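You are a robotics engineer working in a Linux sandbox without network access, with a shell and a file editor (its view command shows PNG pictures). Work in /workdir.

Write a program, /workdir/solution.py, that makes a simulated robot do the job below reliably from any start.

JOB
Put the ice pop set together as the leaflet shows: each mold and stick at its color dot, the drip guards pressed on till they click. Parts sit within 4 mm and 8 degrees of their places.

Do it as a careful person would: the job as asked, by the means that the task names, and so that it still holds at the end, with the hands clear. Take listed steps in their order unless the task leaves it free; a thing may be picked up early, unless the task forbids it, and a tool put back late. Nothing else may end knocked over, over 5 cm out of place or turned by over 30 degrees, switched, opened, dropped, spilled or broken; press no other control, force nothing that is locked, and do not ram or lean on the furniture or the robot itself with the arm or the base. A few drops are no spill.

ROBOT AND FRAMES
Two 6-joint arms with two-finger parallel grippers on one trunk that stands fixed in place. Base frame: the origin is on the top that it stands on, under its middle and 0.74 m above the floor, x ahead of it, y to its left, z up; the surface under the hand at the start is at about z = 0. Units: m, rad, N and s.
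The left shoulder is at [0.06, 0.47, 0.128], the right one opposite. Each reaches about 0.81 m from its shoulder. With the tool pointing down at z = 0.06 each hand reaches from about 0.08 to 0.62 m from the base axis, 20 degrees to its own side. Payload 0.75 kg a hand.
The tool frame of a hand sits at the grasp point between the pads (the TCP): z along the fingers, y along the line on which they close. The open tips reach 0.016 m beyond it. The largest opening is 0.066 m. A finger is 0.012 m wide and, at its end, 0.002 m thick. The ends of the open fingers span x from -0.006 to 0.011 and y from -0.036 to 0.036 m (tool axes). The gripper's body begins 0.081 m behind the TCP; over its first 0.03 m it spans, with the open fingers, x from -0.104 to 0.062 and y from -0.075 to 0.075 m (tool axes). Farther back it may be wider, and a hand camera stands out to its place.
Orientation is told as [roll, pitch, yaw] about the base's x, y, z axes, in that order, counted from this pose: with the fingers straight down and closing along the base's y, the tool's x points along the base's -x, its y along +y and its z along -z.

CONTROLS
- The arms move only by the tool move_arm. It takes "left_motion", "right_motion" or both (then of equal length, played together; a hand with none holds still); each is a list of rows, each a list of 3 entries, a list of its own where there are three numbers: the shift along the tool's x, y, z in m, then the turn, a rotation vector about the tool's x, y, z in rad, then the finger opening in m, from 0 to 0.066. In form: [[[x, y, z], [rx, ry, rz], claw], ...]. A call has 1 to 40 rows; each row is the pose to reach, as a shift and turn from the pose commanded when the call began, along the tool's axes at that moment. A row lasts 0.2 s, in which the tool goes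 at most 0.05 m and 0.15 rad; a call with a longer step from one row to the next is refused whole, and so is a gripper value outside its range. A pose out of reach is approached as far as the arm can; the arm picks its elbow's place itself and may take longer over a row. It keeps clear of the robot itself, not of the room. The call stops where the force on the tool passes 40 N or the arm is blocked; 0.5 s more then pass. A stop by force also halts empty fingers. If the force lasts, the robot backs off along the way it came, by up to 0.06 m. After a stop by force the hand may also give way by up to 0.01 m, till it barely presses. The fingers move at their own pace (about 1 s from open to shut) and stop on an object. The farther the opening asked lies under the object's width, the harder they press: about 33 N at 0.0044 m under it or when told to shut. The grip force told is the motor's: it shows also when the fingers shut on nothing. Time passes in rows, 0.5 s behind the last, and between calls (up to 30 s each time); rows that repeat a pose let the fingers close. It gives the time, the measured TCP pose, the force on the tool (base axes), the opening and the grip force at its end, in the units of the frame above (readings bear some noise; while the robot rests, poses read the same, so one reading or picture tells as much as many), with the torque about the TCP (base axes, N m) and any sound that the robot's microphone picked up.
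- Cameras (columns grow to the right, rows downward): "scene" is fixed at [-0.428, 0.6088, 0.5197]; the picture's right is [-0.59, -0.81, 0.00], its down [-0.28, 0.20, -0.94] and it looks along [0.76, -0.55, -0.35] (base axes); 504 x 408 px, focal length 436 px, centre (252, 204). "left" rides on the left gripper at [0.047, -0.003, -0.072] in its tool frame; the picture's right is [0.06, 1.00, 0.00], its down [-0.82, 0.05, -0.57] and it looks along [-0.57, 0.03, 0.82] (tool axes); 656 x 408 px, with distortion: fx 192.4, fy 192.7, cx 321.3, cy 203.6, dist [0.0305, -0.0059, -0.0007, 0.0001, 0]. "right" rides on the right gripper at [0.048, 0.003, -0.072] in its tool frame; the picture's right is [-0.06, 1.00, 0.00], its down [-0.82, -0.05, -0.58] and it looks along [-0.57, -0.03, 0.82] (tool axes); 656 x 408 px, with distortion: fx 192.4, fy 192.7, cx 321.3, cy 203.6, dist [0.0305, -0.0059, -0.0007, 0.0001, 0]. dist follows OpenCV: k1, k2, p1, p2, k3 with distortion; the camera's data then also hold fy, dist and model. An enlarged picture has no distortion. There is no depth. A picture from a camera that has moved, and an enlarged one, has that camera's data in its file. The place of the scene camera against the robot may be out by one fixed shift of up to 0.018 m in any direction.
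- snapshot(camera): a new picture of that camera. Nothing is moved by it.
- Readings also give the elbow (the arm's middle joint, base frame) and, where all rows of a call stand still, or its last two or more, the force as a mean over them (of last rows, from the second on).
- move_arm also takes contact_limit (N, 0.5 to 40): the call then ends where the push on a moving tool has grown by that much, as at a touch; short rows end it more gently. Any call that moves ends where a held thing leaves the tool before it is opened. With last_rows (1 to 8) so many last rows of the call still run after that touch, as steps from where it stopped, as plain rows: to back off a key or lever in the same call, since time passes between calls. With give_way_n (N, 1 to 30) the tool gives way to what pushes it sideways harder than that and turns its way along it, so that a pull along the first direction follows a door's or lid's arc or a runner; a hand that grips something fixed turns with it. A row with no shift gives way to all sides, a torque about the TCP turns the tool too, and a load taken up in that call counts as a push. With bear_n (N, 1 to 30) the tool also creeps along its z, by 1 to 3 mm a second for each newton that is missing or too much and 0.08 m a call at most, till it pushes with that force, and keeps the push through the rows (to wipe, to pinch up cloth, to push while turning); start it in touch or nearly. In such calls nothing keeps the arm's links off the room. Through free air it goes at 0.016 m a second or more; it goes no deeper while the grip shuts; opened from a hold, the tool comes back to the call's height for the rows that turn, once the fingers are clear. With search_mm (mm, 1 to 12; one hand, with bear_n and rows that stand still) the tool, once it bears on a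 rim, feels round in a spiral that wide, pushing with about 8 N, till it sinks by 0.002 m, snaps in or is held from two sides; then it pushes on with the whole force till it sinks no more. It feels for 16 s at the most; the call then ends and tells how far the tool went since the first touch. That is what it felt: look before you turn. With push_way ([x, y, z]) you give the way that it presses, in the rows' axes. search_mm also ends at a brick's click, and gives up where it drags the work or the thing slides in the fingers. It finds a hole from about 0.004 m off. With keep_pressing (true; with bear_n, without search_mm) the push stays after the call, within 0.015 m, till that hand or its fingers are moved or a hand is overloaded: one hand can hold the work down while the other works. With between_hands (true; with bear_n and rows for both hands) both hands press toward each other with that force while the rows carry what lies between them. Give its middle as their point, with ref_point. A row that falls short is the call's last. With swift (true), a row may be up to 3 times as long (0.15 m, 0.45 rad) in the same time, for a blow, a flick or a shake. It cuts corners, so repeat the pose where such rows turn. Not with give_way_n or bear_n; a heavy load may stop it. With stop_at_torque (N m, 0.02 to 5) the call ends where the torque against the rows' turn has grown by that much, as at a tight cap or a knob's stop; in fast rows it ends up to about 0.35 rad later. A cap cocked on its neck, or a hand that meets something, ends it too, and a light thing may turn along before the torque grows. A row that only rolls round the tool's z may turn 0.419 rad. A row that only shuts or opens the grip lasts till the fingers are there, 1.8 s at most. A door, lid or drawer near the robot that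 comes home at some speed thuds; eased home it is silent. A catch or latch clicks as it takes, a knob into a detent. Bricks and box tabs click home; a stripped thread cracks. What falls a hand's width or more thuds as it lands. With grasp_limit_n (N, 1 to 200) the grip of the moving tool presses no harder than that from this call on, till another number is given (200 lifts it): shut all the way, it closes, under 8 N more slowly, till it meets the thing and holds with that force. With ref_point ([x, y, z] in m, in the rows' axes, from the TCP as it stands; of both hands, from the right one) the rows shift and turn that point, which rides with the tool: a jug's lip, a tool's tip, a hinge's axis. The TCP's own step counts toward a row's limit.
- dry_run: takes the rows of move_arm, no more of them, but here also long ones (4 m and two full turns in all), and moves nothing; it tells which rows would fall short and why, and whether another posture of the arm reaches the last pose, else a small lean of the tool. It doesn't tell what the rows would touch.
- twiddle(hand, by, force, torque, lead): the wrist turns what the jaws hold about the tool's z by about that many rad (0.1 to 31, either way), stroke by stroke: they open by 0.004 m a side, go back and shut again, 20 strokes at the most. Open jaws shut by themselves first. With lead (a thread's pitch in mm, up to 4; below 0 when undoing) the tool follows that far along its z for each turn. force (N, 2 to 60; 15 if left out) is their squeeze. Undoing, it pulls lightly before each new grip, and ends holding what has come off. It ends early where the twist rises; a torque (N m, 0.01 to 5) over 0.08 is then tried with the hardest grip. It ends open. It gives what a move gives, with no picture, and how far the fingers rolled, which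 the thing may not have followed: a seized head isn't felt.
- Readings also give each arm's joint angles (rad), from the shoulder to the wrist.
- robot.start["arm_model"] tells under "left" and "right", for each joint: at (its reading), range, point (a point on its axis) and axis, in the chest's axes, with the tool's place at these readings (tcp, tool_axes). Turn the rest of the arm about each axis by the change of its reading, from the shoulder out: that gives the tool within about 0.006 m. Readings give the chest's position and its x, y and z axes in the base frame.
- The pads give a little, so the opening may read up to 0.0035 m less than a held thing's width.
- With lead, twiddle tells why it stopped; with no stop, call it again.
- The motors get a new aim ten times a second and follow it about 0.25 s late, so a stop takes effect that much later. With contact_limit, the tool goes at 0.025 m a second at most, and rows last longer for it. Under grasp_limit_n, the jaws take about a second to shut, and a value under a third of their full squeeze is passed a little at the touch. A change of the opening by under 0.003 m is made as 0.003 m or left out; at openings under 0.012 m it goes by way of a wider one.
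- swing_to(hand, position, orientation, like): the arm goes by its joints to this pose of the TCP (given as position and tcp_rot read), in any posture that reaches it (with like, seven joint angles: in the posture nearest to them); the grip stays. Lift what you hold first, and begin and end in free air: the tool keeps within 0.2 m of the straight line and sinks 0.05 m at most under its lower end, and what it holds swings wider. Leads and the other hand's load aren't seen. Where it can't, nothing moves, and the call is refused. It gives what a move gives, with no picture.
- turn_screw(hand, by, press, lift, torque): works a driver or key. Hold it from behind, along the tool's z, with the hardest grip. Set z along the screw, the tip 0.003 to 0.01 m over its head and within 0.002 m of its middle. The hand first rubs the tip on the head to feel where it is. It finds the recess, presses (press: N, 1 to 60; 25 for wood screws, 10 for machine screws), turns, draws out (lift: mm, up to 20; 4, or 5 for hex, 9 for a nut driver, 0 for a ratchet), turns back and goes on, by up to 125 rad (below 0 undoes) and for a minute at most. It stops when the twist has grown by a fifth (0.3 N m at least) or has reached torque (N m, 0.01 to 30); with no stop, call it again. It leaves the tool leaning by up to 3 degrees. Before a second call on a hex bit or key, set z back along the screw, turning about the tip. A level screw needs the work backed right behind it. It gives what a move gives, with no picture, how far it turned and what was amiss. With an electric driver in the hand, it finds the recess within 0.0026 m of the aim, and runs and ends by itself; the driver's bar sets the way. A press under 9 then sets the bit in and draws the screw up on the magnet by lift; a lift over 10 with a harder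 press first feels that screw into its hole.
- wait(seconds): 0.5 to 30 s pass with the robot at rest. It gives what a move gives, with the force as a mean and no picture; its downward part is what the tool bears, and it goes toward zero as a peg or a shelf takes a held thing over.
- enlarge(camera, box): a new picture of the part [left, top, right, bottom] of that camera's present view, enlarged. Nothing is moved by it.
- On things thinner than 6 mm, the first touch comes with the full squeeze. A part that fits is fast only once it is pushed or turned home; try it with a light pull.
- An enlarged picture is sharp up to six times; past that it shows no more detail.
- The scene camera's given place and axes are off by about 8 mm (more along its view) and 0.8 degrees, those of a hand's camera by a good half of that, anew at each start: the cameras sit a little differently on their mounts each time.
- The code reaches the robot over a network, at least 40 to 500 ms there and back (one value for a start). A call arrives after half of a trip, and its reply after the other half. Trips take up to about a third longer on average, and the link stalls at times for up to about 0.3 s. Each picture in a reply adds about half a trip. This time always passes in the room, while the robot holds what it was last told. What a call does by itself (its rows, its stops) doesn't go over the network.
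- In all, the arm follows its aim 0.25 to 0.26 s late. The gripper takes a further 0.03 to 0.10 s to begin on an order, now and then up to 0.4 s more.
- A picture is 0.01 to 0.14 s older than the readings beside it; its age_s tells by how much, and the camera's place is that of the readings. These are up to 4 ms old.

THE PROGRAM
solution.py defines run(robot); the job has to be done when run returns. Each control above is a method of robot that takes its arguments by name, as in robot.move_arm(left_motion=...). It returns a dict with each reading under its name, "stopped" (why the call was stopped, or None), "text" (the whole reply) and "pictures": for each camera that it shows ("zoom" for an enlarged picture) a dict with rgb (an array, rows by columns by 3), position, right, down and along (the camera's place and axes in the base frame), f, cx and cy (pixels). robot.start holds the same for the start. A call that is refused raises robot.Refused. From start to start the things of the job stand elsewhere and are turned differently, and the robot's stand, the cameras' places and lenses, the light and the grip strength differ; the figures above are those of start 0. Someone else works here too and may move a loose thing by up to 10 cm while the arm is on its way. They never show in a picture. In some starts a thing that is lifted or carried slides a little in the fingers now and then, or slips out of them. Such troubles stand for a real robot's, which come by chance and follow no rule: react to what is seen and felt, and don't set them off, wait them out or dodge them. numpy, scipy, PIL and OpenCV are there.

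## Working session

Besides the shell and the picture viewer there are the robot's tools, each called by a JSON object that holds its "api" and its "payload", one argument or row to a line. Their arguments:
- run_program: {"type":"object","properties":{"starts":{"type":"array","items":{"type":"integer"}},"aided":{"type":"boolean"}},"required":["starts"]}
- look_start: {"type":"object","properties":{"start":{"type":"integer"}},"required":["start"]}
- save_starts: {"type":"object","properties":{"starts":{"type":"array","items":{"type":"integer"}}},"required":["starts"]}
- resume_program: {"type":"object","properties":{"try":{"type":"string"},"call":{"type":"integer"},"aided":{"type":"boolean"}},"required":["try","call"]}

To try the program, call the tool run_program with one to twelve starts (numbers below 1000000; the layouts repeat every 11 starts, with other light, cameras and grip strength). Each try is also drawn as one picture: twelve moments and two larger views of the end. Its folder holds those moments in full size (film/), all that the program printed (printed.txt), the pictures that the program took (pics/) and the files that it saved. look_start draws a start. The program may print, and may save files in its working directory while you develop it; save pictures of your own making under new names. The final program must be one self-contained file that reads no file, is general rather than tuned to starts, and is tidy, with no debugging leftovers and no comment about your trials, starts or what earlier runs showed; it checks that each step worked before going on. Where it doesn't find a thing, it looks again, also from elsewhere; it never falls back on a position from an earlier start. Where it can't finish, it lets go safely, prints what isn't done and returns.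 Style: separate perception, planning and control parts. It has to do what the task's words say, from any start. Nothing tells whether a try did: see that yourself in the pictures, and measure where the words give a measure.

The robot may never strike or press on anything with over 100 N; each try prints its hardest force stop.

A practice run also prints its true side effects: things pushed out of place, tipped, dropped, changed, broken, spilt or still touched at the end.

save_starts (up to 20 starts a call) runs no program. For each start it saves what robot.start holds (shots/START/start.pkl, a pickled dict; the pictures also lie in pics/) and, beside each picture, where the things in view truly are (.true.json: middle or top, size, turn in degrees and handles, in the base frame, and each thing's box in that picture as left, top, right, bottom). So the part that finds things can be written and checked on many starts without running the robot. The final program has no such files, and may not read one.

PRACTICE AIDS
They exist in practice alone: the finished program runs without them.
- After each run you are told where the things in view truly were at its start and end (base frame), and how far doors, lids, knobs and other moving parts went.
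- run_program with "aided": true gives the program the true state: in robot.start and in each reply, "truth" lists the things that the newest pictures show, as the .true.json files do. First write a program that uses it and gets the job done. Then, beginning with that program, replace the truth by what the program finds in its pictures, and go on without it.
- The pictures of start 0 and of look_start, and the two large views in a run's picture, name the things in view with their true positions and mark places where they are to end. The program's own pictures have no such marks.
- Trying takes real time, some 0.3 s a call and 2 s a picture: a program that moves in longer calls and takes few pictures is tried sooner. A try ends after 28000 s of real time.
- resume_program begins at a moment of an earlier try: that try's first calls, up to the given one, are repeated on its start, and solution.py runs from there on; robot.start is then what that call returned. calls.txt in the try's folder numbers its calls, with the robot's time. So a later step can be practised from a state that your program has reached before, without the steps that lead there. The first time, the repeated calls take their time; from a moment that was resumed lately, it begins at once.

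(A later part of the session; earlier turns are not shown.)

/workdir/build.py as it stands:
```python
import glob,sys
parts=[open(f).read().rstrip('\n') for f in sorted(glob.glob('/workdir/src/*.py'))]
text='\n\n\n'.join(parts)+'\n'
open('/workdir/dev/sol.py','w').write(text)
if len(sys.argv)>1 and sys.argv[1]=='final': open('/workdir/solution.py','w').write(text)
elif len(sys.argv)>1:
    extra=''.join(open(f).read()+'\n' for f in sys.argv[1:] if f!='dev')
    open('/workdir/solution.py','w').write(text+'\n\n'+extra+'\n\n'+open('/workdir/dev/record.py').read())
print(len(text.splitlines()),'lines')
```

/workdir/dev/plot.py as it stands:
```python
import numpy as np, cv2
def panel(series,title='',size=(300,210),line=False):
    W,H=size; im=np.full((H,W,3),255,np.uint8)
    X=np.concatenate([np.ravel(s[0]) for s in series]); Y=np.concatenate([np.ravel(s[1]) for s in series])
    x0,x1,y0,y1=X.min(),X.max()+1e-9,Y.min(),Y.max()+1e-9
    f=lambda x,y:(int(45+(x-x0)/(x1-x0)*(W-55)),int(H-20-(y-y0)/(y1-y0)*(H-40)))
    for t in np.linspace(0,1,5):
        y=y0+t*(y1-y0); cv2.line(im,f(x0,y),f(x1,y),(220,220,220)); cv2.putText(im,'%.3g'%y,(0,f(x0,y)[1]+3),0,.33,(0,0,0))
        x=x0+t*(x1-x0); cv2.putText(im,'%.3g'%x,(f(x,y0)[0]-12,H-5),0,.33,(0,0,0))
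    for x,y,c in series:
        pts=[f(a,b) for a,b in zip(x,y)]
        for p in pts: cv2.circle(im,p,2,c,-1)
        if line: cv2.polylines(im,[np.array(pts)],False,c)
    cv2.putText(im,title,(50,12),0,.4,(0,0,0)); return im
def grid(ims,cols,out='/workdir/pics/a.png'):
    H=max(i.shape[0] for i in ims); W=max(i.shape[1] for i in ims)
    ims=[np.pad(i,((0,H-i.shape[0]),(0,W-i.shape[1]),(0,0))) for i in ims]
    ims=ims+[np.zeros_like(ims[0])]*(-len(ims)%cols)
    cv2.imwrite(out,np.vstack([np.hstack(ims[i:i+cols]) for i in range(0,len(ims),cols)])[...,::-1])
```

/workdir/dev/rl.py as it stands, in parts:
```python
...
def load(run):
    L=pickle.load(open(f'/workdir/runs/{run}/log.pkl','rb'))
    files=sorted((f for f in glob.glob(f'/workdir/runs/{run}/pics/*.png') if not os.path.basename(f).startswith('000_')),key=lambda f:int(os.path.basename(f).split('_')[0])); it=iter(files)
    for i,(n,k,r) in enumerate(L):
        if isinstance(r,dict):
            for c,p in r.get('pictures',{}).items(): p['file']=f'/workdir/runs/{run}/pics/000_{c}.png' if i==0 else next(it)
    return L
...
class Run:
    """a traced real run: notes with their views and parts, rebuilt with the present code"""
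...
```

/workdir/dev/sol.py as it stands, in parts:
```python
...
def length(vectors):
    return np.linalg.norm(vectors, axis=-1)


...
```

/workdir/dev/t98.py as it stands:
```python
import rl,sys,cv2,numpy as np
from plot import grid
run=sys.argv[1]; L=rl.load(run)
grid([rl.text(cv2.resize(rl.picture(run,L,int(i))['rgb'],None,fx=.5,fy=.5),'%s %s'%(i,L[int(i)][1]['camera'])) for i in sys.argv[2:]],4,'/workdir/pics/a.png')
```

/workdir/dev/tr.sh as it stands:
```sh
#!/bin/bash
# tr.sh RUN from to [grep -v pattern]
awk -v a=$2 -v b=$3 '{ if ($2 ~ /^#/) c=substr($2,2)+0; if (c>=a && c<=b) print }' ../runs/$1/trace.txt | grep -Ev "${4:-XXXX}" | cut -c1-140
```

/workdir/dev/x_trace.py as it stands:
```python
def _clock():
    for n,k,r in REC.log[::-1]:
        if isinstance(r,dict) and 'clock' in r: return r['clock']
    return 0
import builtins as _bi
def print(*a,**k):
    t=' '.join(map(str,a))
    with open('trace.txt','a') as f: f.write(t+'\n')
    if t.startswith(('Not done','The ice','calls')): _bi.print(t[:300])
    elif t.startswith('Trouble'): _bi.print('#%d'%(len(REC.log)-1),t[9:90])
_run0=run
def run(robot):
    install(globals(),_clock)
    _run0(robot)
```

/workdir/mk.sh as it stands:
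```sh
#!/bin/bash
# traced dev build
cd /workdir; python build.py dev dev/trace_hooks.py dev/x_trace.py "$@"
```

```bash
cd /workdir && cp -r src src_032 && ./mk.sh dev/x_drop.py && python -m py_compile solution.py
```

```text
2420 lines
```

{"api": "run_program", "payload": {
  "starts": [109,110,112,113,114,115,116,117,118,119,120,121],
  "aided": true
}}

```text
start 109: the program ran to its end; ended at 1508 s after 539 calls; force stops 0; side effects: none; picture: runs/032_start109/film.png
truly, at the start (base frame, m): ice pop stand middle [0.215, -0.088, 0.009], turned -143.0 degrees; ice pop mold middle [0.314, 0.271, 0.053], turned -85.0 degrees; ice pop stick middle [0.349, -0.328, 0.064], turned -90.0 degrees; ice pop mold middle [0.127, 0.19, 0.012], turned -10.0 degrees; ice pop stick middle [0.349, -0.455, 0.064], turned -90.0 degrees; ice pop mold middle [0.325, 0.042, 0.023], turned -138.0 degrees; ice pop stick middle [0.349, -0.266, 0.064], turned -90.0 degrees; ice pop mold middle [0.183, 0.345, 0.012], turned 101.0 degrees; ice pop stick middle [0.349, -0.393, 0.064], turned -90.0 degrees; drip guard middle [0.206, -0.253, 0.017], turned -90.0 degrees; drip guard middle [0.244, -0.329, 0.017], turned -90.0 degrees; drip guard middle [0.244, -0.391, 0.017], turned -90.0 degrees; drip guard middle [0.2, -0.463, 0.017], turned 109.0 degrees; leaflet middle [0.541, -0.405, 0.133], turned -83.0 degrees; stick board middle [0.294, -0.36, 0.022], turned -90.0 degrees; mold board middle [0.3, 0.2, 0.012], turned -90.0 degrees
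truly, at the end (base frame, m): ice pop stand middle [0.223, -0.082, 0.009], turned -143.0 degrees; ice pop mold middle [0.301, -0.032, 0.049], turned -143.0 degrees; ice pop stick middle [0.301, -0.032, 0.085], turned -142.0 degrees; ice pop mold middle [0.253, -0.07, 0.049], turned 38.0 degrees; ice pop stick middle [0.252, -0.07, 0.085], turned 37.0 degrees; ice pop mold middle [0.203, -0.107, 0.049], turned 37.0 degrees; ice pop stick middle [0.203, -0.107, 0.085], turned 37.0 degrees; ice pop mold middle [0.153, -0.145, 0.049], turned 37.0 degrees; ice pop stick middle [0.153, -0.145, 0.085], turned 36.0 degrees; drip guard middle [0.203, -0.107, 0.096], turned 37.0 degrees; drip guard middle [0.301, -0.032, 0.096], turned -143.0 degrees; drip guard middle [0.153, -0.145, 0.096], turned 37.0 degrees; drip guard middle [0.253, -0.07, 0.096], turned -142.0 degrees; stick board middle [0.294, -0.361, 0.022], turned -90.0 degrees; leaflet middle [0.541, -0.405, 0.133], turned -83.0 degrees; mold board middle [0.3, 0.2, 0.012], turned -90.0 degrees
#157 the stand is not where it was.
#354 INJECTED drop of drip guard row 8/22 at [ 0.305 -0.306  0.199]
#354 the right arm stopped: the held thing left the tool.
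#355 the drip guard slipped out.
#451 INJECTED drop of red stick row 2/24 at [ 0.354 -0.305  0.2  ]
#451 the right arm stopped: the held thing left the tool.
#452 the red stick slipped out.
#499 the right arm stopped: stopped in row 4 (right hand): the held thing left the too
#500 the red stick slipped out.
The ice pop set is put together.
calls 540 real 2447 s in calls 1976 s

start 110: the program ran to its end; ended at 1290 s after 503 calls; force stops 0; side effects: none; picture: runs/032_start110/film.png
truly, at the start (base frame, m): ice pop stand middle [0.239, -0.045, 0.009], turned 107.0 degrees; ice pop mold middle [0.472, 0.3, 0.012], turned -170.0 degrees; ice pop stick middle [0.35, -0.318, 0.064], turned -90.0 degrees; ice pop mold middle [0.216, 0.189, 0.053], turned 94.0 degrees; ice pop stick middle [0.35, -0.444, 0.064], turned -90.0 degrees; ice pop mold middle [0.352, 0.158, 0.053], turned -90.0 degrees; ice pop stick middle [0.35, -0.256, 0.064], turned -90.0 degrees; ice pop mold middle [0.275, 0.279, 0.053], turned -139.0 degrees; ice pop stick middle [0.35, -0.382, 0.064], turned -90.0 degrees; drip guard middle [0.262, -0.239, 0.017], turned -179.0 degrees; drip guard middle [0.245, -0.319, 0.017], turned -90.0 degrees; drip guard middle [0.285, -0.392, 0.017], turned -124.0 degrees; drip guard middle [0.201, -0.481, 0.013], turned -109.0 degrees; mold board middle [0.3, 0.2, 0.012], turned -90.0 degrees; stick board middle [0.295, -0.35, 0.022], turned -90.0 degrees; leaflet middle [0.554, -0.396, 0.133], turned -89.0 degrees
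truly, at the end (base frame, m): ice pop stand middle [0.239, -0.045, 0.009], turned 107.0 degrees; ice pop mold middle [0.258, -0.137, 0.049], turned -73.0 degrees; ice pop stick middle [0.258, -0.137, 0.085], turned -73.0 degrees; ice pop mold middle [0.24, -0.078, 0.049], turned 107.0 degrees; ice pop stick middle [0.241, -0.078, 0.085], turned -74.0 degrees; ice pop mold middle [0.223, -0.018, 0.049], turned 107.0 degrees; ice pop stick middle [0.223, -0.018, 0.085], turned -74.0 degrees; ice pop mold middle [0.205, 0.042, 0.049], turned 107.0 degrees; ice pop stick middle [0.204, 0.042, 0.085], turned -74.0 degrees; drip guard middle [0.205, 0.042, 0.096], turned 106.0 degrees; drip guard middle [0.258, -0.137, 0.096], turned 107.0 degrees; drip guard middle [0.24, -0.078, 0.096], turned -73.0 degrees; drip guard middle [0.223, -0.018, 0.096], turned -74.0 degrees; stick board middle [0.295, -0.35, 0.022], turned -90.0 degrees; leaflet middle [0.554, -0.396, 0.133], turned -89.0 degrees; mold board middle [0.3, 0.2, 0.012], turned -90.0 degrees
#317 INJECTED drop of drip guard row 3/24 at [ 0.244 -0.226  0.13 ]
#317 the right arm stopped: the held thing left the tool.
#318 the drip guard slipped out.
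#396 INJECTED drop of red stick row 3/13 at [ 0.338 -0.275  0.224]
#396 the right arm stopped: the held thing left the tool.
#397 the red stick slipped out.
The ice pop set is put together.
calls 504 real 2089 s in calls 1671 s

start 112: the program ran to its end; ended at 1209 s after 500 calls; force stops 0; side effects: none; picture: runs/032_start112/film.png
truly, at the start (base frame, m): ice pop stand middle [0.212, -0.047, 0.009], turned 18.0 degrees; ice pop mold middle [0.402, 0.286, 0.053], turned -115.0 degrees; ice pop stick middle [0.367, -0.316, 0.064], turned -92.0 degrees; ice pop mold middle [0.257, 0.151, 0.053], turned -86.0 degrees; ice pop stick middle [0.362, -0.442, 0.064], turned -92.0 degrees; ice pop mold middle [0.361, 0.069, 0.012], turned -91.0 degrees; ice pop stick middle [0.37, -0.254, 0.064], turned -92.0 degrees; ice pop mold middle [0.301, 0.271, 0.053], turned -178.0 degrees; ice pop stick middle [0.364, -0.38, 0.064], turned -92.0 degrees; drip guard middle [0.305, -0.218, 0.015], turned -174.0 degrees; drip guard middle [0.262, -0.313, 0.017], turned -92.0 degrees; drip guard middle [0.217, -0.388, 0.017], turned 167.0 degrees; drip guard middle [0.229, -0.47, 0.015], turned -121.0 degrees; stick board middle [0.311, -0.346, 0.022], turned -92.0 degrees; leaflet middle [0.576, -0.462, 0.133], turned -87.0 degrees; mold board middle [0.306, 0.197, 0.012], turned -86.0 degrees
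truly, at the end (base frame, m): ice pop stand middle [0.213, -0.047, 0.009], turned 18.0 degrees; ice pop mold middle [0.122, -0.067, 0.049], turned -162.0 degrees; ice pop stick middle [0.122, -0.067, 0.085], turned 17.0 degrees; ice pop mold middle [0.18, -0.049, 0.049], turned 18.0 degrees; ice pop stick middle [0.18, -0.048, 0.085], turned 19.0 degrees; ice pop mold middle [0.239, -0.03, 0.049], turned -162.0 degrees; ice pop stick middle [0.239, -0.03, 0.085], turned 18.0 degrees; ice pop mold middle [0.298, -0.011, 0.049], turned 18.0 degrees; ice pop stick middle [0.298, -0.011, 0.085], turned 19.0 degrees; drip guard middle [0.122, -0.067, 0.096], turned -163.0 degrees; drip guard middle [0.298, -0.011, 0.096], turned 18.0 degrees; drip guard middle [0.239, -0.03, 0.096], turned -163.0 degrees; drip guard middle [0.18, -0.049, 0.096], turned -162.0 degrees; stick board middle [0.311, -0.346, 0.022], turned -93.0 degrees; leaflet middle [0.576, -0.462, 0.133], turned -87.0 degrees; mold board middle [0.306, 0.197, 0.012], turned -86.0 degrees
#289 INJECTED drop of drip guard row 18/36 at [ 0.229 -0.196  0.216]
#289 the right arm stopped: the held thing left the tool.
#290 the drip guard slipped out.
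#461 INJECTED drop of orange stick row 10/23 at [ 0.326 -0.221  0.289]
#461 the right arm stopped: the held thing left the tool.
#462 the orange stick slipped out.
The ice pop set is put together.
calls 501 real 2043 s in calls 1594 s

start 113: the program ran to its end; ended at 1255 s after 503 calls; force stops 0; side effects: none; picture: runs/032_start113/film.png
truly, at the start (base frame, m): ice pop stand middle [0.226, -0.001, 0.009], turned -164.0 degrees; ice pop mold middle [0.352, 0.292, 0.053], turned -90.0 degrees; ice pop stick middle [0.357, -0.245, 0.064], turned -82.0 degrees; ice pop mold middle [0.203, 0.2, 0.053], turned 169.0 degrees; ice pop stick middle [0.374, -0.37, 0.064], turned -82.0 degrees; ice pop mold middle [0.401, 0.183, 0.053], turned 142.0 degrees; ice pop stick middle [0.348, -0.184, 0.064], turned -82.0 degrees; ice pop mold middle [0.285, 0.332, 0.053], turned 71.0 degrees; ice pop stick middle [0.366, -0.309, 0.064], turned -82.0 degrees; drip guard middle [0.244, -0.2, 0.017], turned -82.0 degrees; drip guard middle [0.253, -0.261, 0.017], turned -82.0 degrees; drip guard middle [0.262, -0.322, 0.017], turned -82.0 degrees; drip guard middle [0.211, -0.407, 0.012], turned -166.0 degrees; stick board middle [0.307, -0.285, 0.022], turned -82.0 degrees; mold board middle [0.3, 0.25, 0.012], turned -90.0 degrees; leaflet middle [0.566, -0.409, 0.133], turned -94.0 degrees
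truly, at the end (base frame, m): ice pop stand middle [0.226, -0.001, 0.009], turned -164.0 degrees; ice pop mold middle [0.318, 0.016, 0.049], turned -164.0 degrees; ice pop stick middle [0.318, 0.016, 0.085], turned 15.0 degrees; ice pop mold middle [0.258, -0.001, 0.049], turned -164.0 degrees; ice pop stick middle [0.258, -0.001, 0.085], turned 15.0 degrees; ice pop mold middle [0.199, -0.017, 0.049], turned -164.0 degrees; ice pop stick middle [0.199, -0.017, 0.085], turned -164.0 degrees; ice pop mold middle [0.139, -0.034, 0.049], turned 15.0 degrees; ice pop stick middle [0.139, -0.035, 0.085], turned 16.0 degrees; drip guard middle [0.318, 0.016, 0.096], turned 16.0 degrees; drip guard middle [0.258, -0.001, 0.096], turned -164.0 degrees; drip guard middle [0.199, -0.017, 0.096], turned 16.0 degrees; drip guard middle [0.139, -0.034, 0.096], turned 16.0 degrees; stick board middle [0.307, -0.284, 0.022], turned -82.0 degrees; mold board middle [0.3, 0.25, 0.012], turned -90.0 degrees; leaflet middle [0.566, -0.409, 0.133], turned -94.0 degrees
#444 INJECTED drop of green stick row 4/18 at [ 0.317 -0.136  0.227]
#444 the right arm stopped: the held thing left the tool.
#445 the green stick slipped out.
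The ice pop set is put together.
calls 504 real 2034 s in calls 1581 s

start 114: the program ran to its end; ended at 1515 s after 566 calls; force stops 0; side effects: none; picture: runs/032_start114/film.png
truly, at the start (base frame, m): ice pop stand middle [0.269, -0.061, 0.009], turned 106.0 degrees; ice pop mold middle [0.272, 0.276, 0.053], turned -153.0 degrees; ice pop stick middle [0.35, -0.318, 0.064], turned -90.0 degrees; ice pop mold middle [0.238, 0.081, 0.026], turned 106.0 degrees; ice pop stick middle [0.35, -0.444, 0.064], turned -90.0 degrees; ice pop mold middle [0.344, 0.153, 0.053], turned -82.0 degrees; ice pop stick middle [0.35, -0.256, 0.064], turned -90.0 degrees; ice pop mold middle [0.192, 0.205, 0.053], turned -90.0 degrees; ice pop stick middle [0.35, -0.382, 0.064], turned -90.0 degrees; drip guard middle [0.245, -0.257, 0.017], turned -90.0 degrees; drip guard middle [0.245, -0.319, 0.017], turned -90.0 degrees; drip guard middle [0.234, -0.375, 0.017], turned 102.0 degrees; drip guard middle [0.245, -0.443, 0.017], turned -90.0 degrees; stick board middle [0.295, -0.35, 0.022], turned -90.0 degrees; mold board middle [0.279, 0.221, 0.012], turned -76.0 degrees; leaflet middle [0.57, -0.455, 0.133], turned -87.0 degrees
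truly, at the end (base frame, m): ice pop stand middle [0.268, -0.061, 0.009], turned 106.0 degrees; ice pop mold middle [0.287, -0.153, 0.049], turned -74.0 degrees; ice pop stick middle [0.287, -0.153, 0.085], turned -75.0 degrees; ice pop mold middle [0.269, -0.093, 0.049], turned -74.0 degrees; ice pop stick middle [0.269, -0.093, 0.085], turned 106.0 degrees; ice pop mold middle [0.252, -0.034, 0.049], turned -74.0 degrees; ice pop stick middle [0.252, -0.034, 0.085], turned 106.0 degrees; ice pop mold middle [0.234, 0.026, 0.049], turned 106.0 degrees; ice pop stick middle [0.234, 0.026, 0.085], turned -74.0 degrees; drip guard middle [0.234, 0.026, 0.096], turned -74.0 degrees; drip guard middle [0.269, -0.093, 0.096], turned -74.0 degrees; drip guard middle [0.252, -0.034, 0.096], turned 106.0 degrees; drip guard middle [0.287, -0.153, 0.096], turned 105.0 degrees; stick board middle [0.295, -0.35, 0.022], turned -90.0 degrees; mold board middle [0.279, 0.221, 0.012], turned -76.0 degrees; leaflet middle [0.57, -0.455, 0.133], turned -87.0 degrees
#205 INJECTED drop of drip guard row 3/16 at [ 0.256 -0.214  0.126]
#205 the right arm stopped: the held thing left the tool.
#206 the drip guard slipped out.
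#290 the right arm stopped: stopped in row 22 (right hand): the held thing left the to
#291 the drip guard slipped out.
#506 INJECTED drop of red stick row 14/33 at [ 0.328 -0.239  0.25 ]
#506 the right arm stopped: the held thing left the tool.
#507 the red stick slipped out.
The ice pop set is put together.
calls 567 real 2404 s in calls 1941 s

start 115: the program ran to its end; ended at 1068 s after 444 calls; force stops 0; side effects: none; picture: runs/032_start115/film.png
truly, at the start (base frame, m): ice pop stand middle [0.215, -0.132, 0.009], turned 178.0 degrees; ice pop mold middle [0.38, 0.284, 0.053], turned 110.0 degrees; ice pop stick middle [0.36, -0.311, 0.064], turned -90.0 degrees; ice pop mold middle [0.197, 0.13, 0.053], turned 179.0 degrees; ice pop stick middle [0.361, -0.438, 0.064], turned -90.0 degrees; ice pop mold middle [0.321, 0.042, 0.012], turned -86.0 degrees; ice pop stick middle [0.36, -0.249, 0.064], turned -90.0 degrees; ice pop mold middle [0.234, 0.208, 0.053], turned -104.0 degrees; ice pop stick middle [0.36, -0.376, 0.064], turned -90.0 degrees; drip guard middle [0.255, -0.251, 0.017], turned -90.0 degrees; drip guard middle [0.255, -0.313, 0.017], turned -90.0 degrees; drip guard middle [0.255, -0.375, 0.017], turned -90.0 degrees; drip guard middle [0.195, -0.466, 0.013], turned -3.0 degrees; stick board middle [0.305, -0.344, 0.022], turned -90.0 degrees; leaflet middle [0.548, -0.417, 0.133], turned -95.0 degrees; mold board middle [0.3, 0.2, 0.012], turned -90.0 degrees
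truly, at the end (base frame, m): ice pop stand middle [0.215, -0.131, 0.009], turned 178.0 degrees; ice pop mold middle [0.308, -0.143, 0.049], turned -2.0 degrees; ice pop stick middle [0.308, -0.142, 0.085], turned -1.0 degrees; ice pop mold middle [0.246, -0.14, 0.049], turned 178.0 degrees; ice pop stick middle [0.246, -0.139, 0.085], turned -1.0 degrees; ice pop mold middle [0.183, -0.138, 0.049], turned -2.0 degrees; ice pop stick middle [0.183, -0.138, 0.085], turned -180.0 degrees; ice pop mold middle [0.122, -0.135, 0.049], turned 178.0 degrees; ice pop stick middle [0.122, -0.136, 0.085], turned -2.0 degrees; drip guard middle [0.183, -0.138, 0.096], turned 179.0 degrees; drip guard middle [0.308, -0.143, 0.096], turned 179.0 degrees; drip guard middle [0.122, -0.135, 0.096], turned 177.0 degrees; drip guard middle [0.246, -0.14, 0.096], turned -3.0 degrees; stick board middle [0.305, -0.345, 0.022], turned -90.0 degrees; leaflet middle [0.548, -0.417, 0.133], turned -95.0 degrees; mold board middle [0.3, 0.2, 0.012], turned -90.0 degrees
#258 INJECTED drop of drip guard row 2/19 at [ 0.252 -0.238  0.105]
#258 the right arm stopped: the held thing left the tool.
#259 the drip guard slipped out.
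#340 INJECTED drop of orange stick row 5/20 at [ 0.345 -0.361  0.279]
#340 the right arm stopped: the held thing left the tool.
#341 the orange stick slipped out.
The ice pop set is put together.
calls 445 real 1786 s in calls 1379 s

start 116: the program ran to its end; ended at 1505 s after 533 calls; force stops 0; side effects: none; picture: runs/032_start116/film.png
truly, at the start (base frame, m): ice pop stand middle [0.098, -0.107, 0.009], turned -119.0 degrees; ice pop mold middle [-0.118, 0.321, 0.012], turned -56.0 degrees; ice pop stick middle [0.358, -0.19, 0.064], turned -49.0 degrees; ice pop mold middle [0.05, 0.048, 0.023], turned 46.0 degrees; ice pop stick middle [0.44, -0.286, 0.064], turned -49.0 degrees; ice pop mold middle [0.126, 0.137, 0.012], turned -24.0 degrees; ice pop stick middle [0.318, -0.143, 0.064], turned -49.0 degrees; ice pop mold middle [-0.137, 0.127, 0.053], turned -44.0 degrees; ice pop stick middle [0.4, -0.239, 0.064], turned -49.0 degrees; drip guard middle [0.206, -0.225, 0.017], turned -169.0 degrees; drip guard middle [0.279, -0.259, 0.017], turned -49.0 degrees; drip guard middle [0.319, -0.306, 0.017], turned -49.0 degrees; drip guard middle [0.36, -0.353, 0.017], turned -49.0 degrees; stick board middle [0.337, -0.25, 0.022], turned -49.0 degrees; leaflet middle [0.549, -0.099, 0.133], turned -48.0 degrees
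truly, at the end (base frame, m): ice pop stand middle [0.097, -0.105, 0.009], turned -119.0 degrees; ice pop mold middle [0.15, -0.029, 0.049], turned 61.0 degrees; ice pop stick middle [0.149, -0.029, 0.085], turned 61.0 degrees; ice pop mold middle [0.119, -0.082, 0.049], turned -119.0 degrees; ice pop stick middle [0.119, -0.083, 0.085], turned -118.0 degrees; ice pop mold middle [0.088, -0.136, 0.049], turned 61.0 degrees; ice pop stick middle [0.088, -0.137, 0.085], turned 61.0 degrees; ice pop mold middle [0.058, -0.19, 0.049], turned 61.0 degrees; ice pop stick middle [0.057, -0.191, 0.085], turned 61.0 degrees; drip guard middle [0.058, -0.19, 0.096], turned -119.0 degrees; drip guard middle [0.088, -0.136, 0.096], turned -119.0 degrees; drip guard middle [0.15, -0.029, 0.096], turned -119.0 degrees; drip guard middle [0.119, -0.082, 0.096], turned 62.0 degrees; stick board middle [0.337, -0.25, 0.022], turned -49.0 degrees
#133 INJECTED drop of green mold row 8/25 at [0.135 0.039 0.207]
#133 the left arm stopped: the held thing left the tool.
#134 the green mold slipped out.
#409 INJECTED drop of red stick row 2/22 at [ 0.345 -0.171  0.197]
#409 the right arm stopped: the held thing left the tool.
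#410 the red stick slipped out.
The ice pop set is put together.
calls 534 real 2294 s in calls 1829 s

start 117: the program ran to its end; ended at 1189 s after 514 calls; force stops 0; side effects: none; picture: runs/032_start117/film.png
truly, at the start (base frame, m): ice pop stand middle [0.214, -0.045, 0.009], turned 88.0 degrees; ice pop mold middle [0.268, 0.36, 0.012], turned -58.0 degrees; ice pop stick middle [0.362, -0.308, 0.064], turned -94.0 degrees; ice pop mold middle [0.246, 0.204, 0.053], turned 65.0 degrees; ice pop stick middle [0.354, -0.434, 0.064], turned -94.0 degrees; ice pop mold middle [0.356, 0.124, 0.053], turned 98.0 degrees; ice pop stick middle [0.366, -0.246, 0.064], turned -94.0 degrees; ice pop mold middle [0.207, 0.27, 0.053], turned -45.0 degrees; ice pop stick middle [0.358, -0.372, 0.064], turned -94.0 degrees; drip guard middle [0.261, -0.24, 0.017], turned -94.0 degrees; drip guard middle [0.223, -0.31, 0.017], turned -89.0 degrees; drip guard middle [0.193, -0.378, 0.014], turned -35.0 degrees; drip guard middle [0.283, -0.448, 0.017], turned -86.0 degrees; stick board middle [0.305, -0.336, 0.022], turned -94.0 degrees; mold board middle [0.3, 0.2, 0.012], turned -90.0 degrees; leaflet middle [0.573, -0.399, 0.133], turned -90.0 degrees
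truly, at the end (base frame, m): ice pop stand middle [0.214, -0.046, 0.009], turned 88.0 degrees; ice pop mold middle [0.203, -0.139, 0.049], turned 89.0 degrees; ice pop stick middle [0.204, -0.139, 0.085], turned -91.0 degrees; ice pop mold middle [0.206, -0.077, 0.049], turned 89.0 degrees; ice pop stick middle [0.205, -0.077, 0.085], turned 89.0 degrees; ice pop mold middle [0.207, -0.014, 0.049], turned -92.0 degrees; ice pop stick middle [0.207, -0.015, 0.085], turned 88.0 degrees; ice pop mold middle [0.209, 0.047, 0.049], turned -91.0 degrees; ice pop stick middle [0.209, 0.047, 0.085], turned -91.0 degrees; drip guard middle [0.206, -0.077, 0.096], turned -92.0 degrees; drip guard middle [0.207, -0.015, 0.096], turned -92.0 degrees; drip guard middle [0.209, 0.047, 0.096], turned 89.0 degrees; drip guard middle [0.203, -0.139, 0.096], turned 89.0 degrees; stick board middle [0.305, -0.337, 0.022], turned -94.0 degrees; leaflet middle [0.573, -0.399, 0.133], turned -90.0 degrees; mold board middle [0.3, 0.2, 0.012], turned -90.0 degrees
#127 INJECTED drop of green mold row 7/30 at [0.322 0.079 0.183]
#127 the left arm stopped: the held thing left the tool.
#128 the green mold slipped out.
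#270 INJECTED drop of drip guard row 2/16 at [ 0.261 -0.214  0.108]
#270 the right arm stopped: the held thing left the tool.
#271 the drip guard slipped out.
#280 the drip guard is not where it was.
#407 INJECTED drop of green stick row 5/31 at [ 0.35  -0.204  0.216]
#407 the right arm stopped: the held thing left the tool.
#408 the green stick slipped out.
The ice pop set is put together.
calls 515 real 1980 s in calls 1493 s

start 118: the program ran to its end; ended at 1338 s after 542 calls; force stops 0; side effects: none; picture: runs/032_start118/film.png
truly, at the start (base frame, m): ice pop stand middle [0.225, -0.063, 0.009], turned -2.0 degrees; ice pop mold middle [0.401, 0.336, 0.012], turned 71.0 degrees; ice pop stick middle [0.348, -0.313, 0.064], turned -86.0 degrees; ice pop mold middle [0.205, 0.142, 0.053], turned 61.0 degrees; ice pop stick middle [0.357, -0.439, 0.064], turned -86.0 degrees; ice pop mold middle [0.346, 0.037, 0.023], turned -14.0 degrees; ice pop stick middle [0.344, -0.251, 0.064], turned -86.0 degrees; ice pop mold middle [0.268, 0.29, 0.053], turned -97.0 degrees; ice pop stick middle [0.353, -0.377, 0.064], turned -86.0 degrees; drip guard middle [0.288, -0.217, 0.012], turned 95.0 degrees; drip guard middle [0.243, -0.322, 0.017], turned -86.0 degrees; drip guard middle [0.248, -0.383, 0.017], turned -86.0 degrees; drip guard middle [0.222, -0.451, 0.017], turned 74.0 degrees; stick board middle [0.296, -0.349, 0.022], turned -86.0 degrees; leaflet middle [0.546, -0.446, 0.133], turned -92.0 degrees; mold board middle [0.315, 0.203, 0.012], turned -98.0 degrees
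truly, at the end (base frame, m): ice pop stand middle [0.226, -0.062, 0.009], turned -2.0 degrees; ice pop mold middle [0.133, -0.05, 0.049], turned 178.0 degrees; ice pop stick middle [0.133, -0.05, 0.085], turned 177.0 degrees; ice pop mold middle [0.195, -0.053, 0.049], turned 178.0 degrees; ice pop stick middle [0.194, -0.053, 0.085], turned -2.0 degrees; ice pop mold middle [0.257, -0.056, 0.049], turned 178.0 degrees; ice pop stick middle [0.256, -0.056, 0.085], turned 178.0 degrees; ice pop mold middle [0.318, -0.057, 0.049], turned 178.0 degrees; ice pop stick middle [0.319, -0.058, 0.085], turned -1.0 degrees; drip guard middle [0.318, -0.057, 0.096], turned -1.0 degrees; drip guard middle [0.195, -0.053, 0.096], turned 177.0 degrees; drip guard middle [0.133, -0.05, 0.096], turned 178.0 degrees; drip guard middle [0.257, -0.056, 0.096], turned 178.0 degrees; stick board middle [0.296, -0.349, 0.022], turned -86.0 degrees; leaflet middle [0.546, -0.446, 0.133], turned -92.0 degrees; mold board middle [0.315, 0.203, 0.012], turned -98.0 degrees
#128 INJECTED drop of blue mold row 2/20 at [0.27  0.278 0.174]
#128 the left arm stopped: the held thing left the tool.
#129 the blue mold slipped out.
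#155 the part does not go in.
#272 INJECTED drop of drip guard row 14/40 at [ 0.281 -0.247  0.161]
#272 the right arm stopped: the held thing left the tool.
#273 the drip guard slipped out.
#412 INJECTED drop of orange stick row 7/21 at [ 0.342 -0.294  0.306]
#412 the right arm stopped: the held thing left the tool.
#413 the orange stick slipped out.
The ice pop set is put together.
calls 543 real 2199 s in calls 1687 s

start 119: the program ran to its end; ended at 1165 s after 554 calls; force stops 0; side effects: none; picture: runs/032_start119/film.png
truly, at the start (base frame, m): ice pop stand middle [0.216, -0.114, 0.009], turned 162.0 degrees; ice pop mold middle [0.477, 0.217, 0.023], turned -84.0 degrees; ice pop stick middle [0.355, -0.32, 0.064], turned -94.0 degrees; ice pop mold middle [0.25, 0.117, 0.053], turned -89.0 degrees; ice pop stick middle [0.347, -0.446, 0.064], turned -94.0 degrees; ice pop mold middle [0.358, 0.046, 0.012], turned 86.0 degrees; ice pop stick middle [0.359, -0.258, 0.064], turned -94.0 degrees; ice pop mold middle [0.301, 0.362, 0.023], turned -3.0 degrees; ice pop stick middle [0.351, -0.384, 0.064], turned -94.0 degrees; drip guard middle [0.194, -0.25, 0.014], turned 91.0 degrees; drip guard middle [0.25, -0.314, 0.017], turned -94.0 degrees; drip guard middle [0.223, -0.38, 0.017], turned -86.0 degrees; drip guard middle [0.24, -0.463, 0.017], turned -11.0 degrees; stick board middle [0.298, -0.348, 0.022], turned -94.0 degrees; mold board middle [0.3, 0.2, 0.012], turned -90.0 degrees; leaflet middle [0.546, -0.428, 0.133], turned -92.0 degrees
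truly, at the end (base frame, m): ice pop stand middle [0.216, -0.116, 0.009], turned 163.0 degrees; ice pop mold middle [0.303, -0.151, 0.049], turned 163.0 degrees; ice pop stick middle [0.302, -0.151, 0.085], turned -17.0 degrees; ice pop mold middle [0.243, -0.133, 0.049], turned 163.0 degrees; ice pop stick middle [0.243, -0.133, 0.085], turned -18.0 degrees; ice pop mold middle [0.183, -0.114, 0.049], turned 163.0 degrees; ice pop stick middle [0.183, -0.114, 0.085], turned 162.0 degrees; ice pop mold middle [0.124, -0.096, 0.049], turned 163.0 degrees; ice pop stick middle [0.124, -0.096, 0.085], turned -17.0 degrees; drip guard middle [0.183, -0.114, 0.096], turned -18.0 degrees; drip guard middle [0.303, -0.151, 0.096], turned 163.0 degrees; drip guard middle [0.243, -0.133, 0.096], turned -17.0 degrees; drip guard middle [0.124, -0.096, 0.096], turned -17.0 degrees; stick board middle [0.298, -0.348, 0.022], turned -94.0 degrees; leaflet middle [0.546, -0.428, 0.133], turned -92.0 degrees; mold board middle [0.3, 0.2, 0.012], turned -90.0 degrees
#101 INJECTED drop of green mold row 19/40 at [ 0.247 -0.069  0.164]
#101 the right arm stopped: the held thing left the tool.
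#102 the green mold slipped out.
#136 the part does not go in.
#366 INJECTED drop of drip guard row 7/31 at [ 0.269 -0.382  0.164]
#366 the right arm stopped: the held thing left the tool.
#367 the drip guard slipped out.
#416 INJECTED drop of green stick row 6/17 at [ 0.293 -0.18   0.241]
#416 the right arm stopped: the held thing left the tool.
#417 the green stick slipped out.
The ice pop set is put together.
calls 555 real 1917 s in calls 1504 s

start 120: the program ran to its end; ended at 1175 s after 542 calls; force stops 0; side effects: pop stick green is still touched; picture: runs/032_start120/film.png
truly, at the start (base frame, m): ice pop stand middle [0.215, -0.088, 0.009], turned -143.0 degrees; ice pop mold middle [0.314, 0.271, 0.053], turned -85.0 degrees; ice pop stick middle [0.349, -0.328, 0.064], turned -90.0 degrees; ice pop mold middle [0.127, 0.19, 0.012], turned -10.0 degrees; ice pop stick middle [0.349, -0.455, 0.064], turned -90.0 degrees; ice pop mold middle [0.325, 0.043, 0.023], turned -138.0 degrees; ice pop stick middle [0.349, -0.266, 0.064], turned -90.0 degrees; ice pop mold middle [0.183, 0.345, 0.012], turned 101.0 degrees; ice pop stick middle [0.349, -0.393, 0.064], turned -90.0 degrees; drip guard middle [0.206, -0.253, 0.017], turned -90.0 degrees; drip guard middle [0.244, -0.329, 0.017], turned -90.0 degrees; drip guard middle [0.244, -0.391, 0.017], turned -90.0 degrees; drip guard middle [0.2, -0.463, 0.017], turned 109.0 degrees; stick board middle [0.294, -0.36, 0.022], turned -90.0 degrees; mold board middle [0.3, 0.2, 0.012], turned -90.0 degrees; leaflet middle [0.541, -0.405, 0.133], turned -83.0 degrees
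truly, at the end (base frame, m): ice pop stand middle [0.215, -0.088, 0.009], turned -143.0 degrees; ice pop mold middle [0.295, -0.039, 0.049], turned 37.0 degrees; ice pop stick middle [0.295, -0.039, 0.085], turned 36.0 degrees; ice pop mold middle [0.245, -0.076, 0.049], turned 37.0 degrees; ice pop stick middle [0.245, -0.076, 0.085], turned 37.0 degrees; ice pop mold middle [0.195, -0.112, 0.049], turned 37.0 degrees; ice pop stick middle [0.279, -0.448, 0.271], turned -90.0 degrees; ice pop mold middle [0.146, -0.15, 0.049], turned 37.0 degrees; ice pop stick middle [0.146, -0.15, 0.085], turned 40.0 degrees; drip guard middle [0.245, -0.076, 0.096], turned 37.0 degrees; drip guard middle [0.195, -0.112, 0.096], turned 36.0 degrees; drip guard middle [0.295, -0.039, 0.096], turned 37.0 degrees; drip guard middle [0.146, -0.15, 0.096], turned 38.0 degrees; stick board middle [0.294, -0.36, 0.022], turned -90.0 degrees; leaflet middle [0.541, -0.405, 0.133], turned -83.0 degrees; mold board middle [0.3, 0.2, 0.012], turned -90.0 degrees
#367 INJECTED drop of green stick row 10/24 at [ 0.27  -0.187  0.261]
#367 the right arm stopped: the held thing left the tool.
#368 the green stick slipped out.
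#468 the right arm stopped: out of reach.
#472 the right arm stopped: out of reach.
#476 the right arm stopped: out of reach.
#480 the right arm stopped: out of reach.
#484 the right arm stopped: out of reach.
#488 the right arm stopped: out of reach.
#492 the right arm stopped: out of reach.
#496 the right arm stopped: out of reach.
#500 the right arm stopped: out of reach.
#504 the right arm stopped: out of reach.
#508 the right arm stopped: out of reach.
#512 the right arm stopped: out of reach.
#516 the right arm stopped: out of reach.
#520 the right arm stopped: out of reach.
#524 the right arm stopped: out of reach.
#528 the right arm stopped: out of reach.
#532 the right arm stopped: out of reach.
#536 the right arm stopped: out of reach.
#540 the right arm stopped: out of reach.
Not done: no stick sits at the green dot.
calls 543 real 2089 s in calls 1617 s

start 121: the program ran to its end; ended at 1322 s after 549 calls; force stops 0; side effects: none; picture: runs/032_start121/film.png
truly, at the start (base frame, m): ice pop stand middle [0.239, -0.045, 0.009], turned 107.0 degrees; ice pop mold middle [0.472, 0.3, 0.012], turned -170.0 degrees; ice pop stick middle [0.35, -0.318, 0.064], turned -90.0 degrees; ice pop mold middle [0.216, 0.189, 0.053], turned 94.0 degrees; ice pop stick middle [0.35, -0.444, 0.064], turned -90.0 degrees; ice pop mold middle [0.352, 0.158, 0.053], turned -90.0 degrees; ice pop stick middle [0.35, -0.256, 0.064], turned -90.0 degrees; ice pop mold middle [0.275, 0.279, 0.053], turned -139.0 degrees; ice pop stick middle [0.35, -0.382, 0.064], turned -90.0 degrees; drip guard middle [0.262, -0.239, 0.017], turned -179.0 degrees; drip guard middle [0.245, -0.319, 0.017], turned -90.0 degrees; drip guard middle [0.285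, -0.392, 0.017], turned -124.0 degrees; drip guard middle [0.201, -0.481, 0.013], turned -109.0 degrees; stick board middle [0.295, -0.35, 0.022], turned -90.0 degrees; mold board middle [0.3, 0.2, 0.012], turned -90.0 degrees; leaflet middle [0.554, -0.396, 0.133], turned -89.0 degrees
truly, at the end (base frame, m): ice pop stand middle [0.239, -0.046, 0.009], turned 107.0 degrees; ice pop mold middle [0.259, -0.137, 0.049], turned -73.0 degrees; ice pop stick middle [0.259, -0.137, 0.085], turned -75.0 degrees; ice pop mold middle [0.241, -0.078, 0.049], turned 107.0 degrees; ice pop stick middle [0.24, -0.078, 0.085], turned -73.0 degrees; ice pop mold middle [0.223, -0.019, 0.049], turned 108.0 degrees; ice pop stick middle [0.223, -0.019, 0.085], turned 108.0 degrees; ice pop mold middle [0.204, 0.041, 0.049], turned 107.0 degrees; ice pop stick middle [0.204, 0.041, 0.085], turned -73.0 degrees; drip guard middle [0.259, -0.137, 0.096], turned 106.0 degrees; drip guard middle [0.223, -0.019, 0.096], turned 108.0 degrees; drip guard middle [0.204, 0.041, 0.096], turned -73.0 degrees; drip guard middle [0.241, -0.078, 0.096], turned 107.0 degrees; stick board middle [0.294, -0.352, 0.022], turned -90.0 degrees; leaflet middle [0.554, -0.396, 0.133], turned -89.0 degrees; mold board middle [0.3, 0.2, 0.012], turned -90.0 degrees
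#112 the part does not go in.
#136 INJECTED drop of green mold row 15/33 at [0.31  0.067 0.195]
#136 the left arm stopped: the held thing left the tool.
#137 the green mold slipped out.
#390 the right arm stopped: stopped in row 8 (right hand): the held thing left the too
#391 the drip guard slipped out.
#438 INJECTED drop of blue stick row 2/22 at [ 0.353 -0.366  0.206]
#438 the right arm stopped: the held thing left the tool.
#439 the blue stick slipped out.
The ice pop set is put together.
calls 550 real 2155 s in calls 1652 s
```

```bash
cd /workdir && cp final_028.py solution.py && cd dev && ./tr.sh 032_start120 425 482 | cut -c1-260; tail -22 ../runs/032_start120/trace.txt | cut -c1-260
```

```text
 958 #429   in hand q0.88 f0.96 a0.67 c0.96 n89 d 0.5 6.3 1.7 deg 7.5 -1.0 -0.6 
 958 #429   refit stand q0.93 f0.95 a0.56 c1.00 n247 d -0.2 -0.4 0.1 deg -0.1 -0.0 -0.0 
 958 #429   refit drip guard q0.73 f0.99 a0.59 c1.00 n161 d 0.3 -0.3 0.2 deg -0.0 0.0 -0.1 
 967 #432   in hand q0.84 f0.97 a0.67 c0.98 n83 d -0.1 0.3 1.0 deg 1.9 0.3 0.2 
 967 #432   refit stand q0.88 f0.91 a0.58 c1.00 n277 d -0.2 -0.1 0.5 deg -0.1 0.1 0.1 
 967 #432   refit drip guard q0.73 f0.99 a0.54 c1.00 n154 d -0.1 -0.1 0.4 deg -0.0 -0.1 -0.1 
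 978 #439   in hand q0.88 f0.94 a0.56 c0.97 n85 d -0.1 -0.1 0.0 deg -0.0 0.2 -0.0 
 978 #439   refit stand q0.90 f0.91 a0.58 c1.00 n272 d 0.0 0.7 0.4 deg -0.1 -0.0 -0.0 
 978 #439   refit drip guard q0.75 f0.99 a0.44 c1.00 n140 d 0.0 -0.2 0.4 deg -0.0 -0.1 0.1 
 986 #443   in hand q0.89 f0.65 a0.00 n47 d -0.1 -0.3 0.4 deg -0.0 0.1 0.0 
 990 #446   refit stand q0.88 f0.90 a0.54 c1.00 n249 d -0.0 -0.5 0.2 deg -0.0 0.2 0.1 
 990 #446   refit red stick q0.76 f0.88 a0.12 c1.00 n29 d -0.5 0.9 -0.3 deg -0.0 0.0 -0.5 
 990 #446 plan green stick slot 2 right w3 grasp-tilt 130 cost 9.0 via 135 -305 11 (42.2s)
1021 #448   refit green stick q0.80 f0.96 a0.70 c1.00 n64 d -0.1 -0.4 0.8 deg -0.1 0.3 -0.8 
1038 #456   in hand q0.80 f0.92 a0.65 c1.00 n76 d -0.0 0.8 0.1 deg 0.0 -0.2 0.1 
1046 #461   in hand q0.77 f0.94 a0.66 c1.00 n64 d 0.4 3.4 -6.3 deg 3.1 -0.0 -0.2 
1052 #465   in hand q0.81 f0.92 a0.63 c1.00 n68 d 0.3 1.4 -9.2 deg 0.1 0.4 -0.1 (2.5s)
Trouble: the right arm stopped: out of reach.
Trouble: the right arm stopped: out of reach.
Trouble: the right arm stopped: out of reach.
Trouble: the right arm stopped: out of reach.
Trouble: the right arm stopped: out of reach.
Trouble: the right arm stopped: out of reach.
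Trouble: the right arm stopped: out of reach.
Trouble: the right arm stopped: out of reach.
Trouble: the right arm stopped: out of reach.
Trouble: the right arm stopped: out of reach.
Trouble: the right arm stopped: out of reach.
Trouble: the right arm stopped: out of reach.
Trouble: the right arm stopped: out of reach.
Trouble: the right arm stopped: out of reach.
Trouble: the right arm stopped: out of reach.
Trouble: the right arm stopped: out of reach.
Trouble: the right arm stopped: out of reach.
Trouble: the right arm stopped: out of reach.
Trouble: the right arm stopped: out of reach.
Not done: no stick sits at the green dot.
calls 543 real 2089 s in calls 1617 s
1052 #465   in hand q0.81 f0.92 a0.63 c1.00 n68 d 0.3 1.4 -9.2 deg 0.1 0.4 -0.1 (2.5s)
Trouble: the right arm stopped: out of reach.
Trouble: the right arm stopped: out of reach.
Trouble: the right arm stopped: out of reach.
Trouble: the right arm stopped: out of reach.
Trouble: the right arm stopped: out of reach.
Trouble: the right arm stopped: out of reach.
Trouble: the right arm stopped: out of reach.
Trouble: the right arm stopped: out of reach.
Trouble: the right arm stopped: out of reach.
Trouble: the right arm stopped: out of reach.
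Trouble: the right arm stopped: out of reach.
Trouble: the right arm stopped: out of reach.
Trouble: the right arm stopped: out of reach.
Trouble: the right arm stopped: out of reach.
Trouble: the right arm stopped: out of reach.
Trouble: the right arm stopped: out of reach.
Trouble: the right arm stopped: out of reach.
Trouble: the right arm stopped: out of reach.
Trouble: the right arm stopped: out of reach.
Not done: no stick sits at the green dot.
calls 543 real 2089 s in calls 1617 s
```

```bash
cd /workdir/dev && export OMP_NUM_THREADS=1 && python - <<'E'
import rl,numpy as np
from sol import *
np.set_printoptions(precision=3,suppress=True,linewidth=200)
L=rl.load('032_start120')
for i in list(range(456,474))+list(range(536,len(L))):
    n,k,r=L[i][:3]
    rows=k.get('right_motion') if isinstance(k,dict) else None
    if not isinstance(r,dict): print(i,n,r); continue
    print(i,n,len(rows) if rows else list(k),r.get('right_position'),r.get('right_joint angles'),r.get('right_opening'),r.get('stopped'))
    if 'short by' in r.get('text',''): print('    ',[l for l in r['text'].split('\n') if 'short by' in l][0][:500])
E
```

```text
456 enlarge ['camera', 'box'] None None None None
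457 move_arm 6 [0.1765, -0.3277, 0.0382] [0.339, -0.005, 0.0, 2.485, 0.534, 1.22, -2.618] 0.0018 None
458 move_arm 5 [0.1778, -0.3273, 0.0352] [0.337, 0.01, 0.0, 2.484, 0.538, 1.21, -2.627] 0.0018 None
459 move_arm 5 [0.1774, -0.3277, 0.0325] [0.337, 0.016, 0.0, 2.489, 0.538, 1.197, -2.632] 0.0018 None
460 move_arm 5 [0.1773, -0.3274, 0.0304] [0.339, 0.024, 0.0, 2.489, 0.541, 1.19, -2.634] 0.0018 None
461 enlarge ['camera', 'box'] None None None None
462 move_arm 6 [0.1781, -0.3263, 0.0402] [0.339, -0.009, 0.0, 2.48, 0.538, 1.225, -2.608] 0.0018 None
463 move_arm 1 [0.1783, -0.3262, 0.0403] [0.339, -0.009, 0.0, 2.478, 0.538, 1.225, -2.608] 0.0018 None
464 move_arm 10 [0.1688, -0.3231, 0.0464] [0.34, -0.009, 0.0, 2.485, 0.565, 1.271, -2.623] 0.0018 None
465 enlarge ['camera', 'box'] None None None None
466 move_arm 1 [0.1688, -0.323, 0.0464] [0.34, -0.009, 0.0, 2.485, 0.565, 1.271, -2.623] 0.0018 None
467 move_arm 12 [0.1343, -0.3224, 0.0709] [0.394, -0.183, 0.0, 2.566, 0.586, 1.333, -2.534] 0.0018 None
468 move_arm 11 [0.1343, -0.3236, 0.0431] [0.396, -0.086, 0.0, 2.599, 0.604, 1.22, -2.613] 0.0018 None
     right hand out of reach, approached as far as the arm can: row 5 (row 5: the arm would meet the robot's body; short by 0.005 m and 0.0 rad)
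469 move_arm 1 [0.1342, -0.3236, 0.0429] [0.396, -0.084, 0.0, 2.601, 0.604, 1.22, -2.613] 0.0018 None
470 swing_to ['hand', 'position', 'orientation', 'like'] [0.1343, -0.3238, 0.0429] [0.394, -0.084, 0.0, 2.601, 0.604, 1.22, -2.616] 0.0018 None
471 move_arm 12 [0.1356, -0.3238, 0.0697] [0.393, -0.178, 0.0, 2.564, 0.579, 1.332, -2.539] 0.0018 None
472 move_arm 11 [0.1354, -0.3229, 0.0433] [0.398, -0.084, 0.0, 2.595, 0.602, 1.222, -2.609] 0.0018 None
     right hand out of reach, approached as far as the arm can: row 5 (row 5: the arm would meet the robot's body; short by 0.005 m and 0.0 rad)
473 move_arm 1 [0.1352, -0.3229, 0.0432] [0.398, -0.084, 0.0, 2.595, 0.602, 1.22, -2.609] 0.0018 None
536 move_arm 11 [0.1343, -0.3232, 0.0423] [0.421, -0.089, 0.0, 2.594, 0.586, 1.211, -2.606] 0.0018 None
     right hand out of reach, approached as far as the arm can: row 6 (row 6: the arm would meet the robot's body; short by 0.009 m and 0.0 rad)
537 move_arm 1 [0.1342, -0.3232, 0.0422] [0.421, -0.089, 0.0, 2.594, 0.586, 1.211, -2.606] 0.0018 None
538 swing_to ['hand', 'position', 'orientation', 'like'] [0.134, -0.3232, 0.042] [0.421, -0.089, 0.0, 2.594, 0.586, 1.211, -2.606] 0.0018 None
539 move_arm 10 [0.1349, -0.3227, 0.072] [0.422, -0.194, 0.0, 2.553, 0.562, 1.333, -2.522] 0.0018 None
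540 move_arm 11 [0.1342, -0.3225, 0.0417] [0.422, -0.087, 0.0, 2.594, 0.59, 1.208, -2.608] 0.0018 None
     right hand out of reach, approached as far as the arm can: row 6 (row 6: the arm would meet the robot's body; short by 0.008 m and 0.0 rad)
541 swing_to ['hand', 'position', 'orientation', 'like'] [0.134, -0.3225, 0.0416] [0.424, -0.087, 0.0, 2.595, 0.59, 1.208, -2.609] 0.0018 None
542 move_arm 27 [0.2508, -0.4489, 0.3142] [0.117, -0.501, 0.0, 1.752, -0.005, 1.895, 0.124] 0.0018 None
```

```bash
cd /workdir/dev && export OMP_NUM_THREADS=1 && python - <<'E'
import rl,numpy as np
from sol import *
np.set_printoptions(precision=4,suppress=True,linewidth=200)
R=rl.Run('032_start120'); L=rl.load('032_start120')
for c in (448,456,461,465):
    for n in R.notes:
        if n['call']==c and 'pose' in n:
            t=[t for t in L[c][2].get('truth') or [] if 'stick' in t['name'] and 'board' not in t['name']]
            t=min(t,key=lambda t:length(np.array(t['centre'])-n['pose'][:3,3])) if t else None
            print(c,n['kind'],n['pose'][:3,3],'axis',n['pose'][:3,2],'| truth',t and (t['centre'],t['size'],t['yaw']))
E
python t98.py 032_start120 448 456 461 465
```

```text
448 refit [ 0.244  -0.1902  0.0106] axis [0.7629 0.6464 0.0073] | truth ([0.243, -0.189, 0.011], [0.01, 0.022, 0.112], -50.0)
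456 hand [ 0.1313 -0.3013  0.0385] axis [-0.8644  0.5027 -0.0052] | truth ([0.132, -0.3, 0.039], [0.01, 0.022, 0.112], 60.0)
461 hand [ 0.14   -0.3085  0.0193] axis [-0.8643  0.4999 -0.0548] | truth ([0.135, -0.304, 0.016], [0.01, 0.022, 0.112], 60.0)
465 hand [ 0.1388 -0.3086  0.0393] axis [-0.8688  0.4951  0.0014] | truth ([0.126, -0.299, 0.035], [0.01, 0.022, 0.112], 60.0)
```

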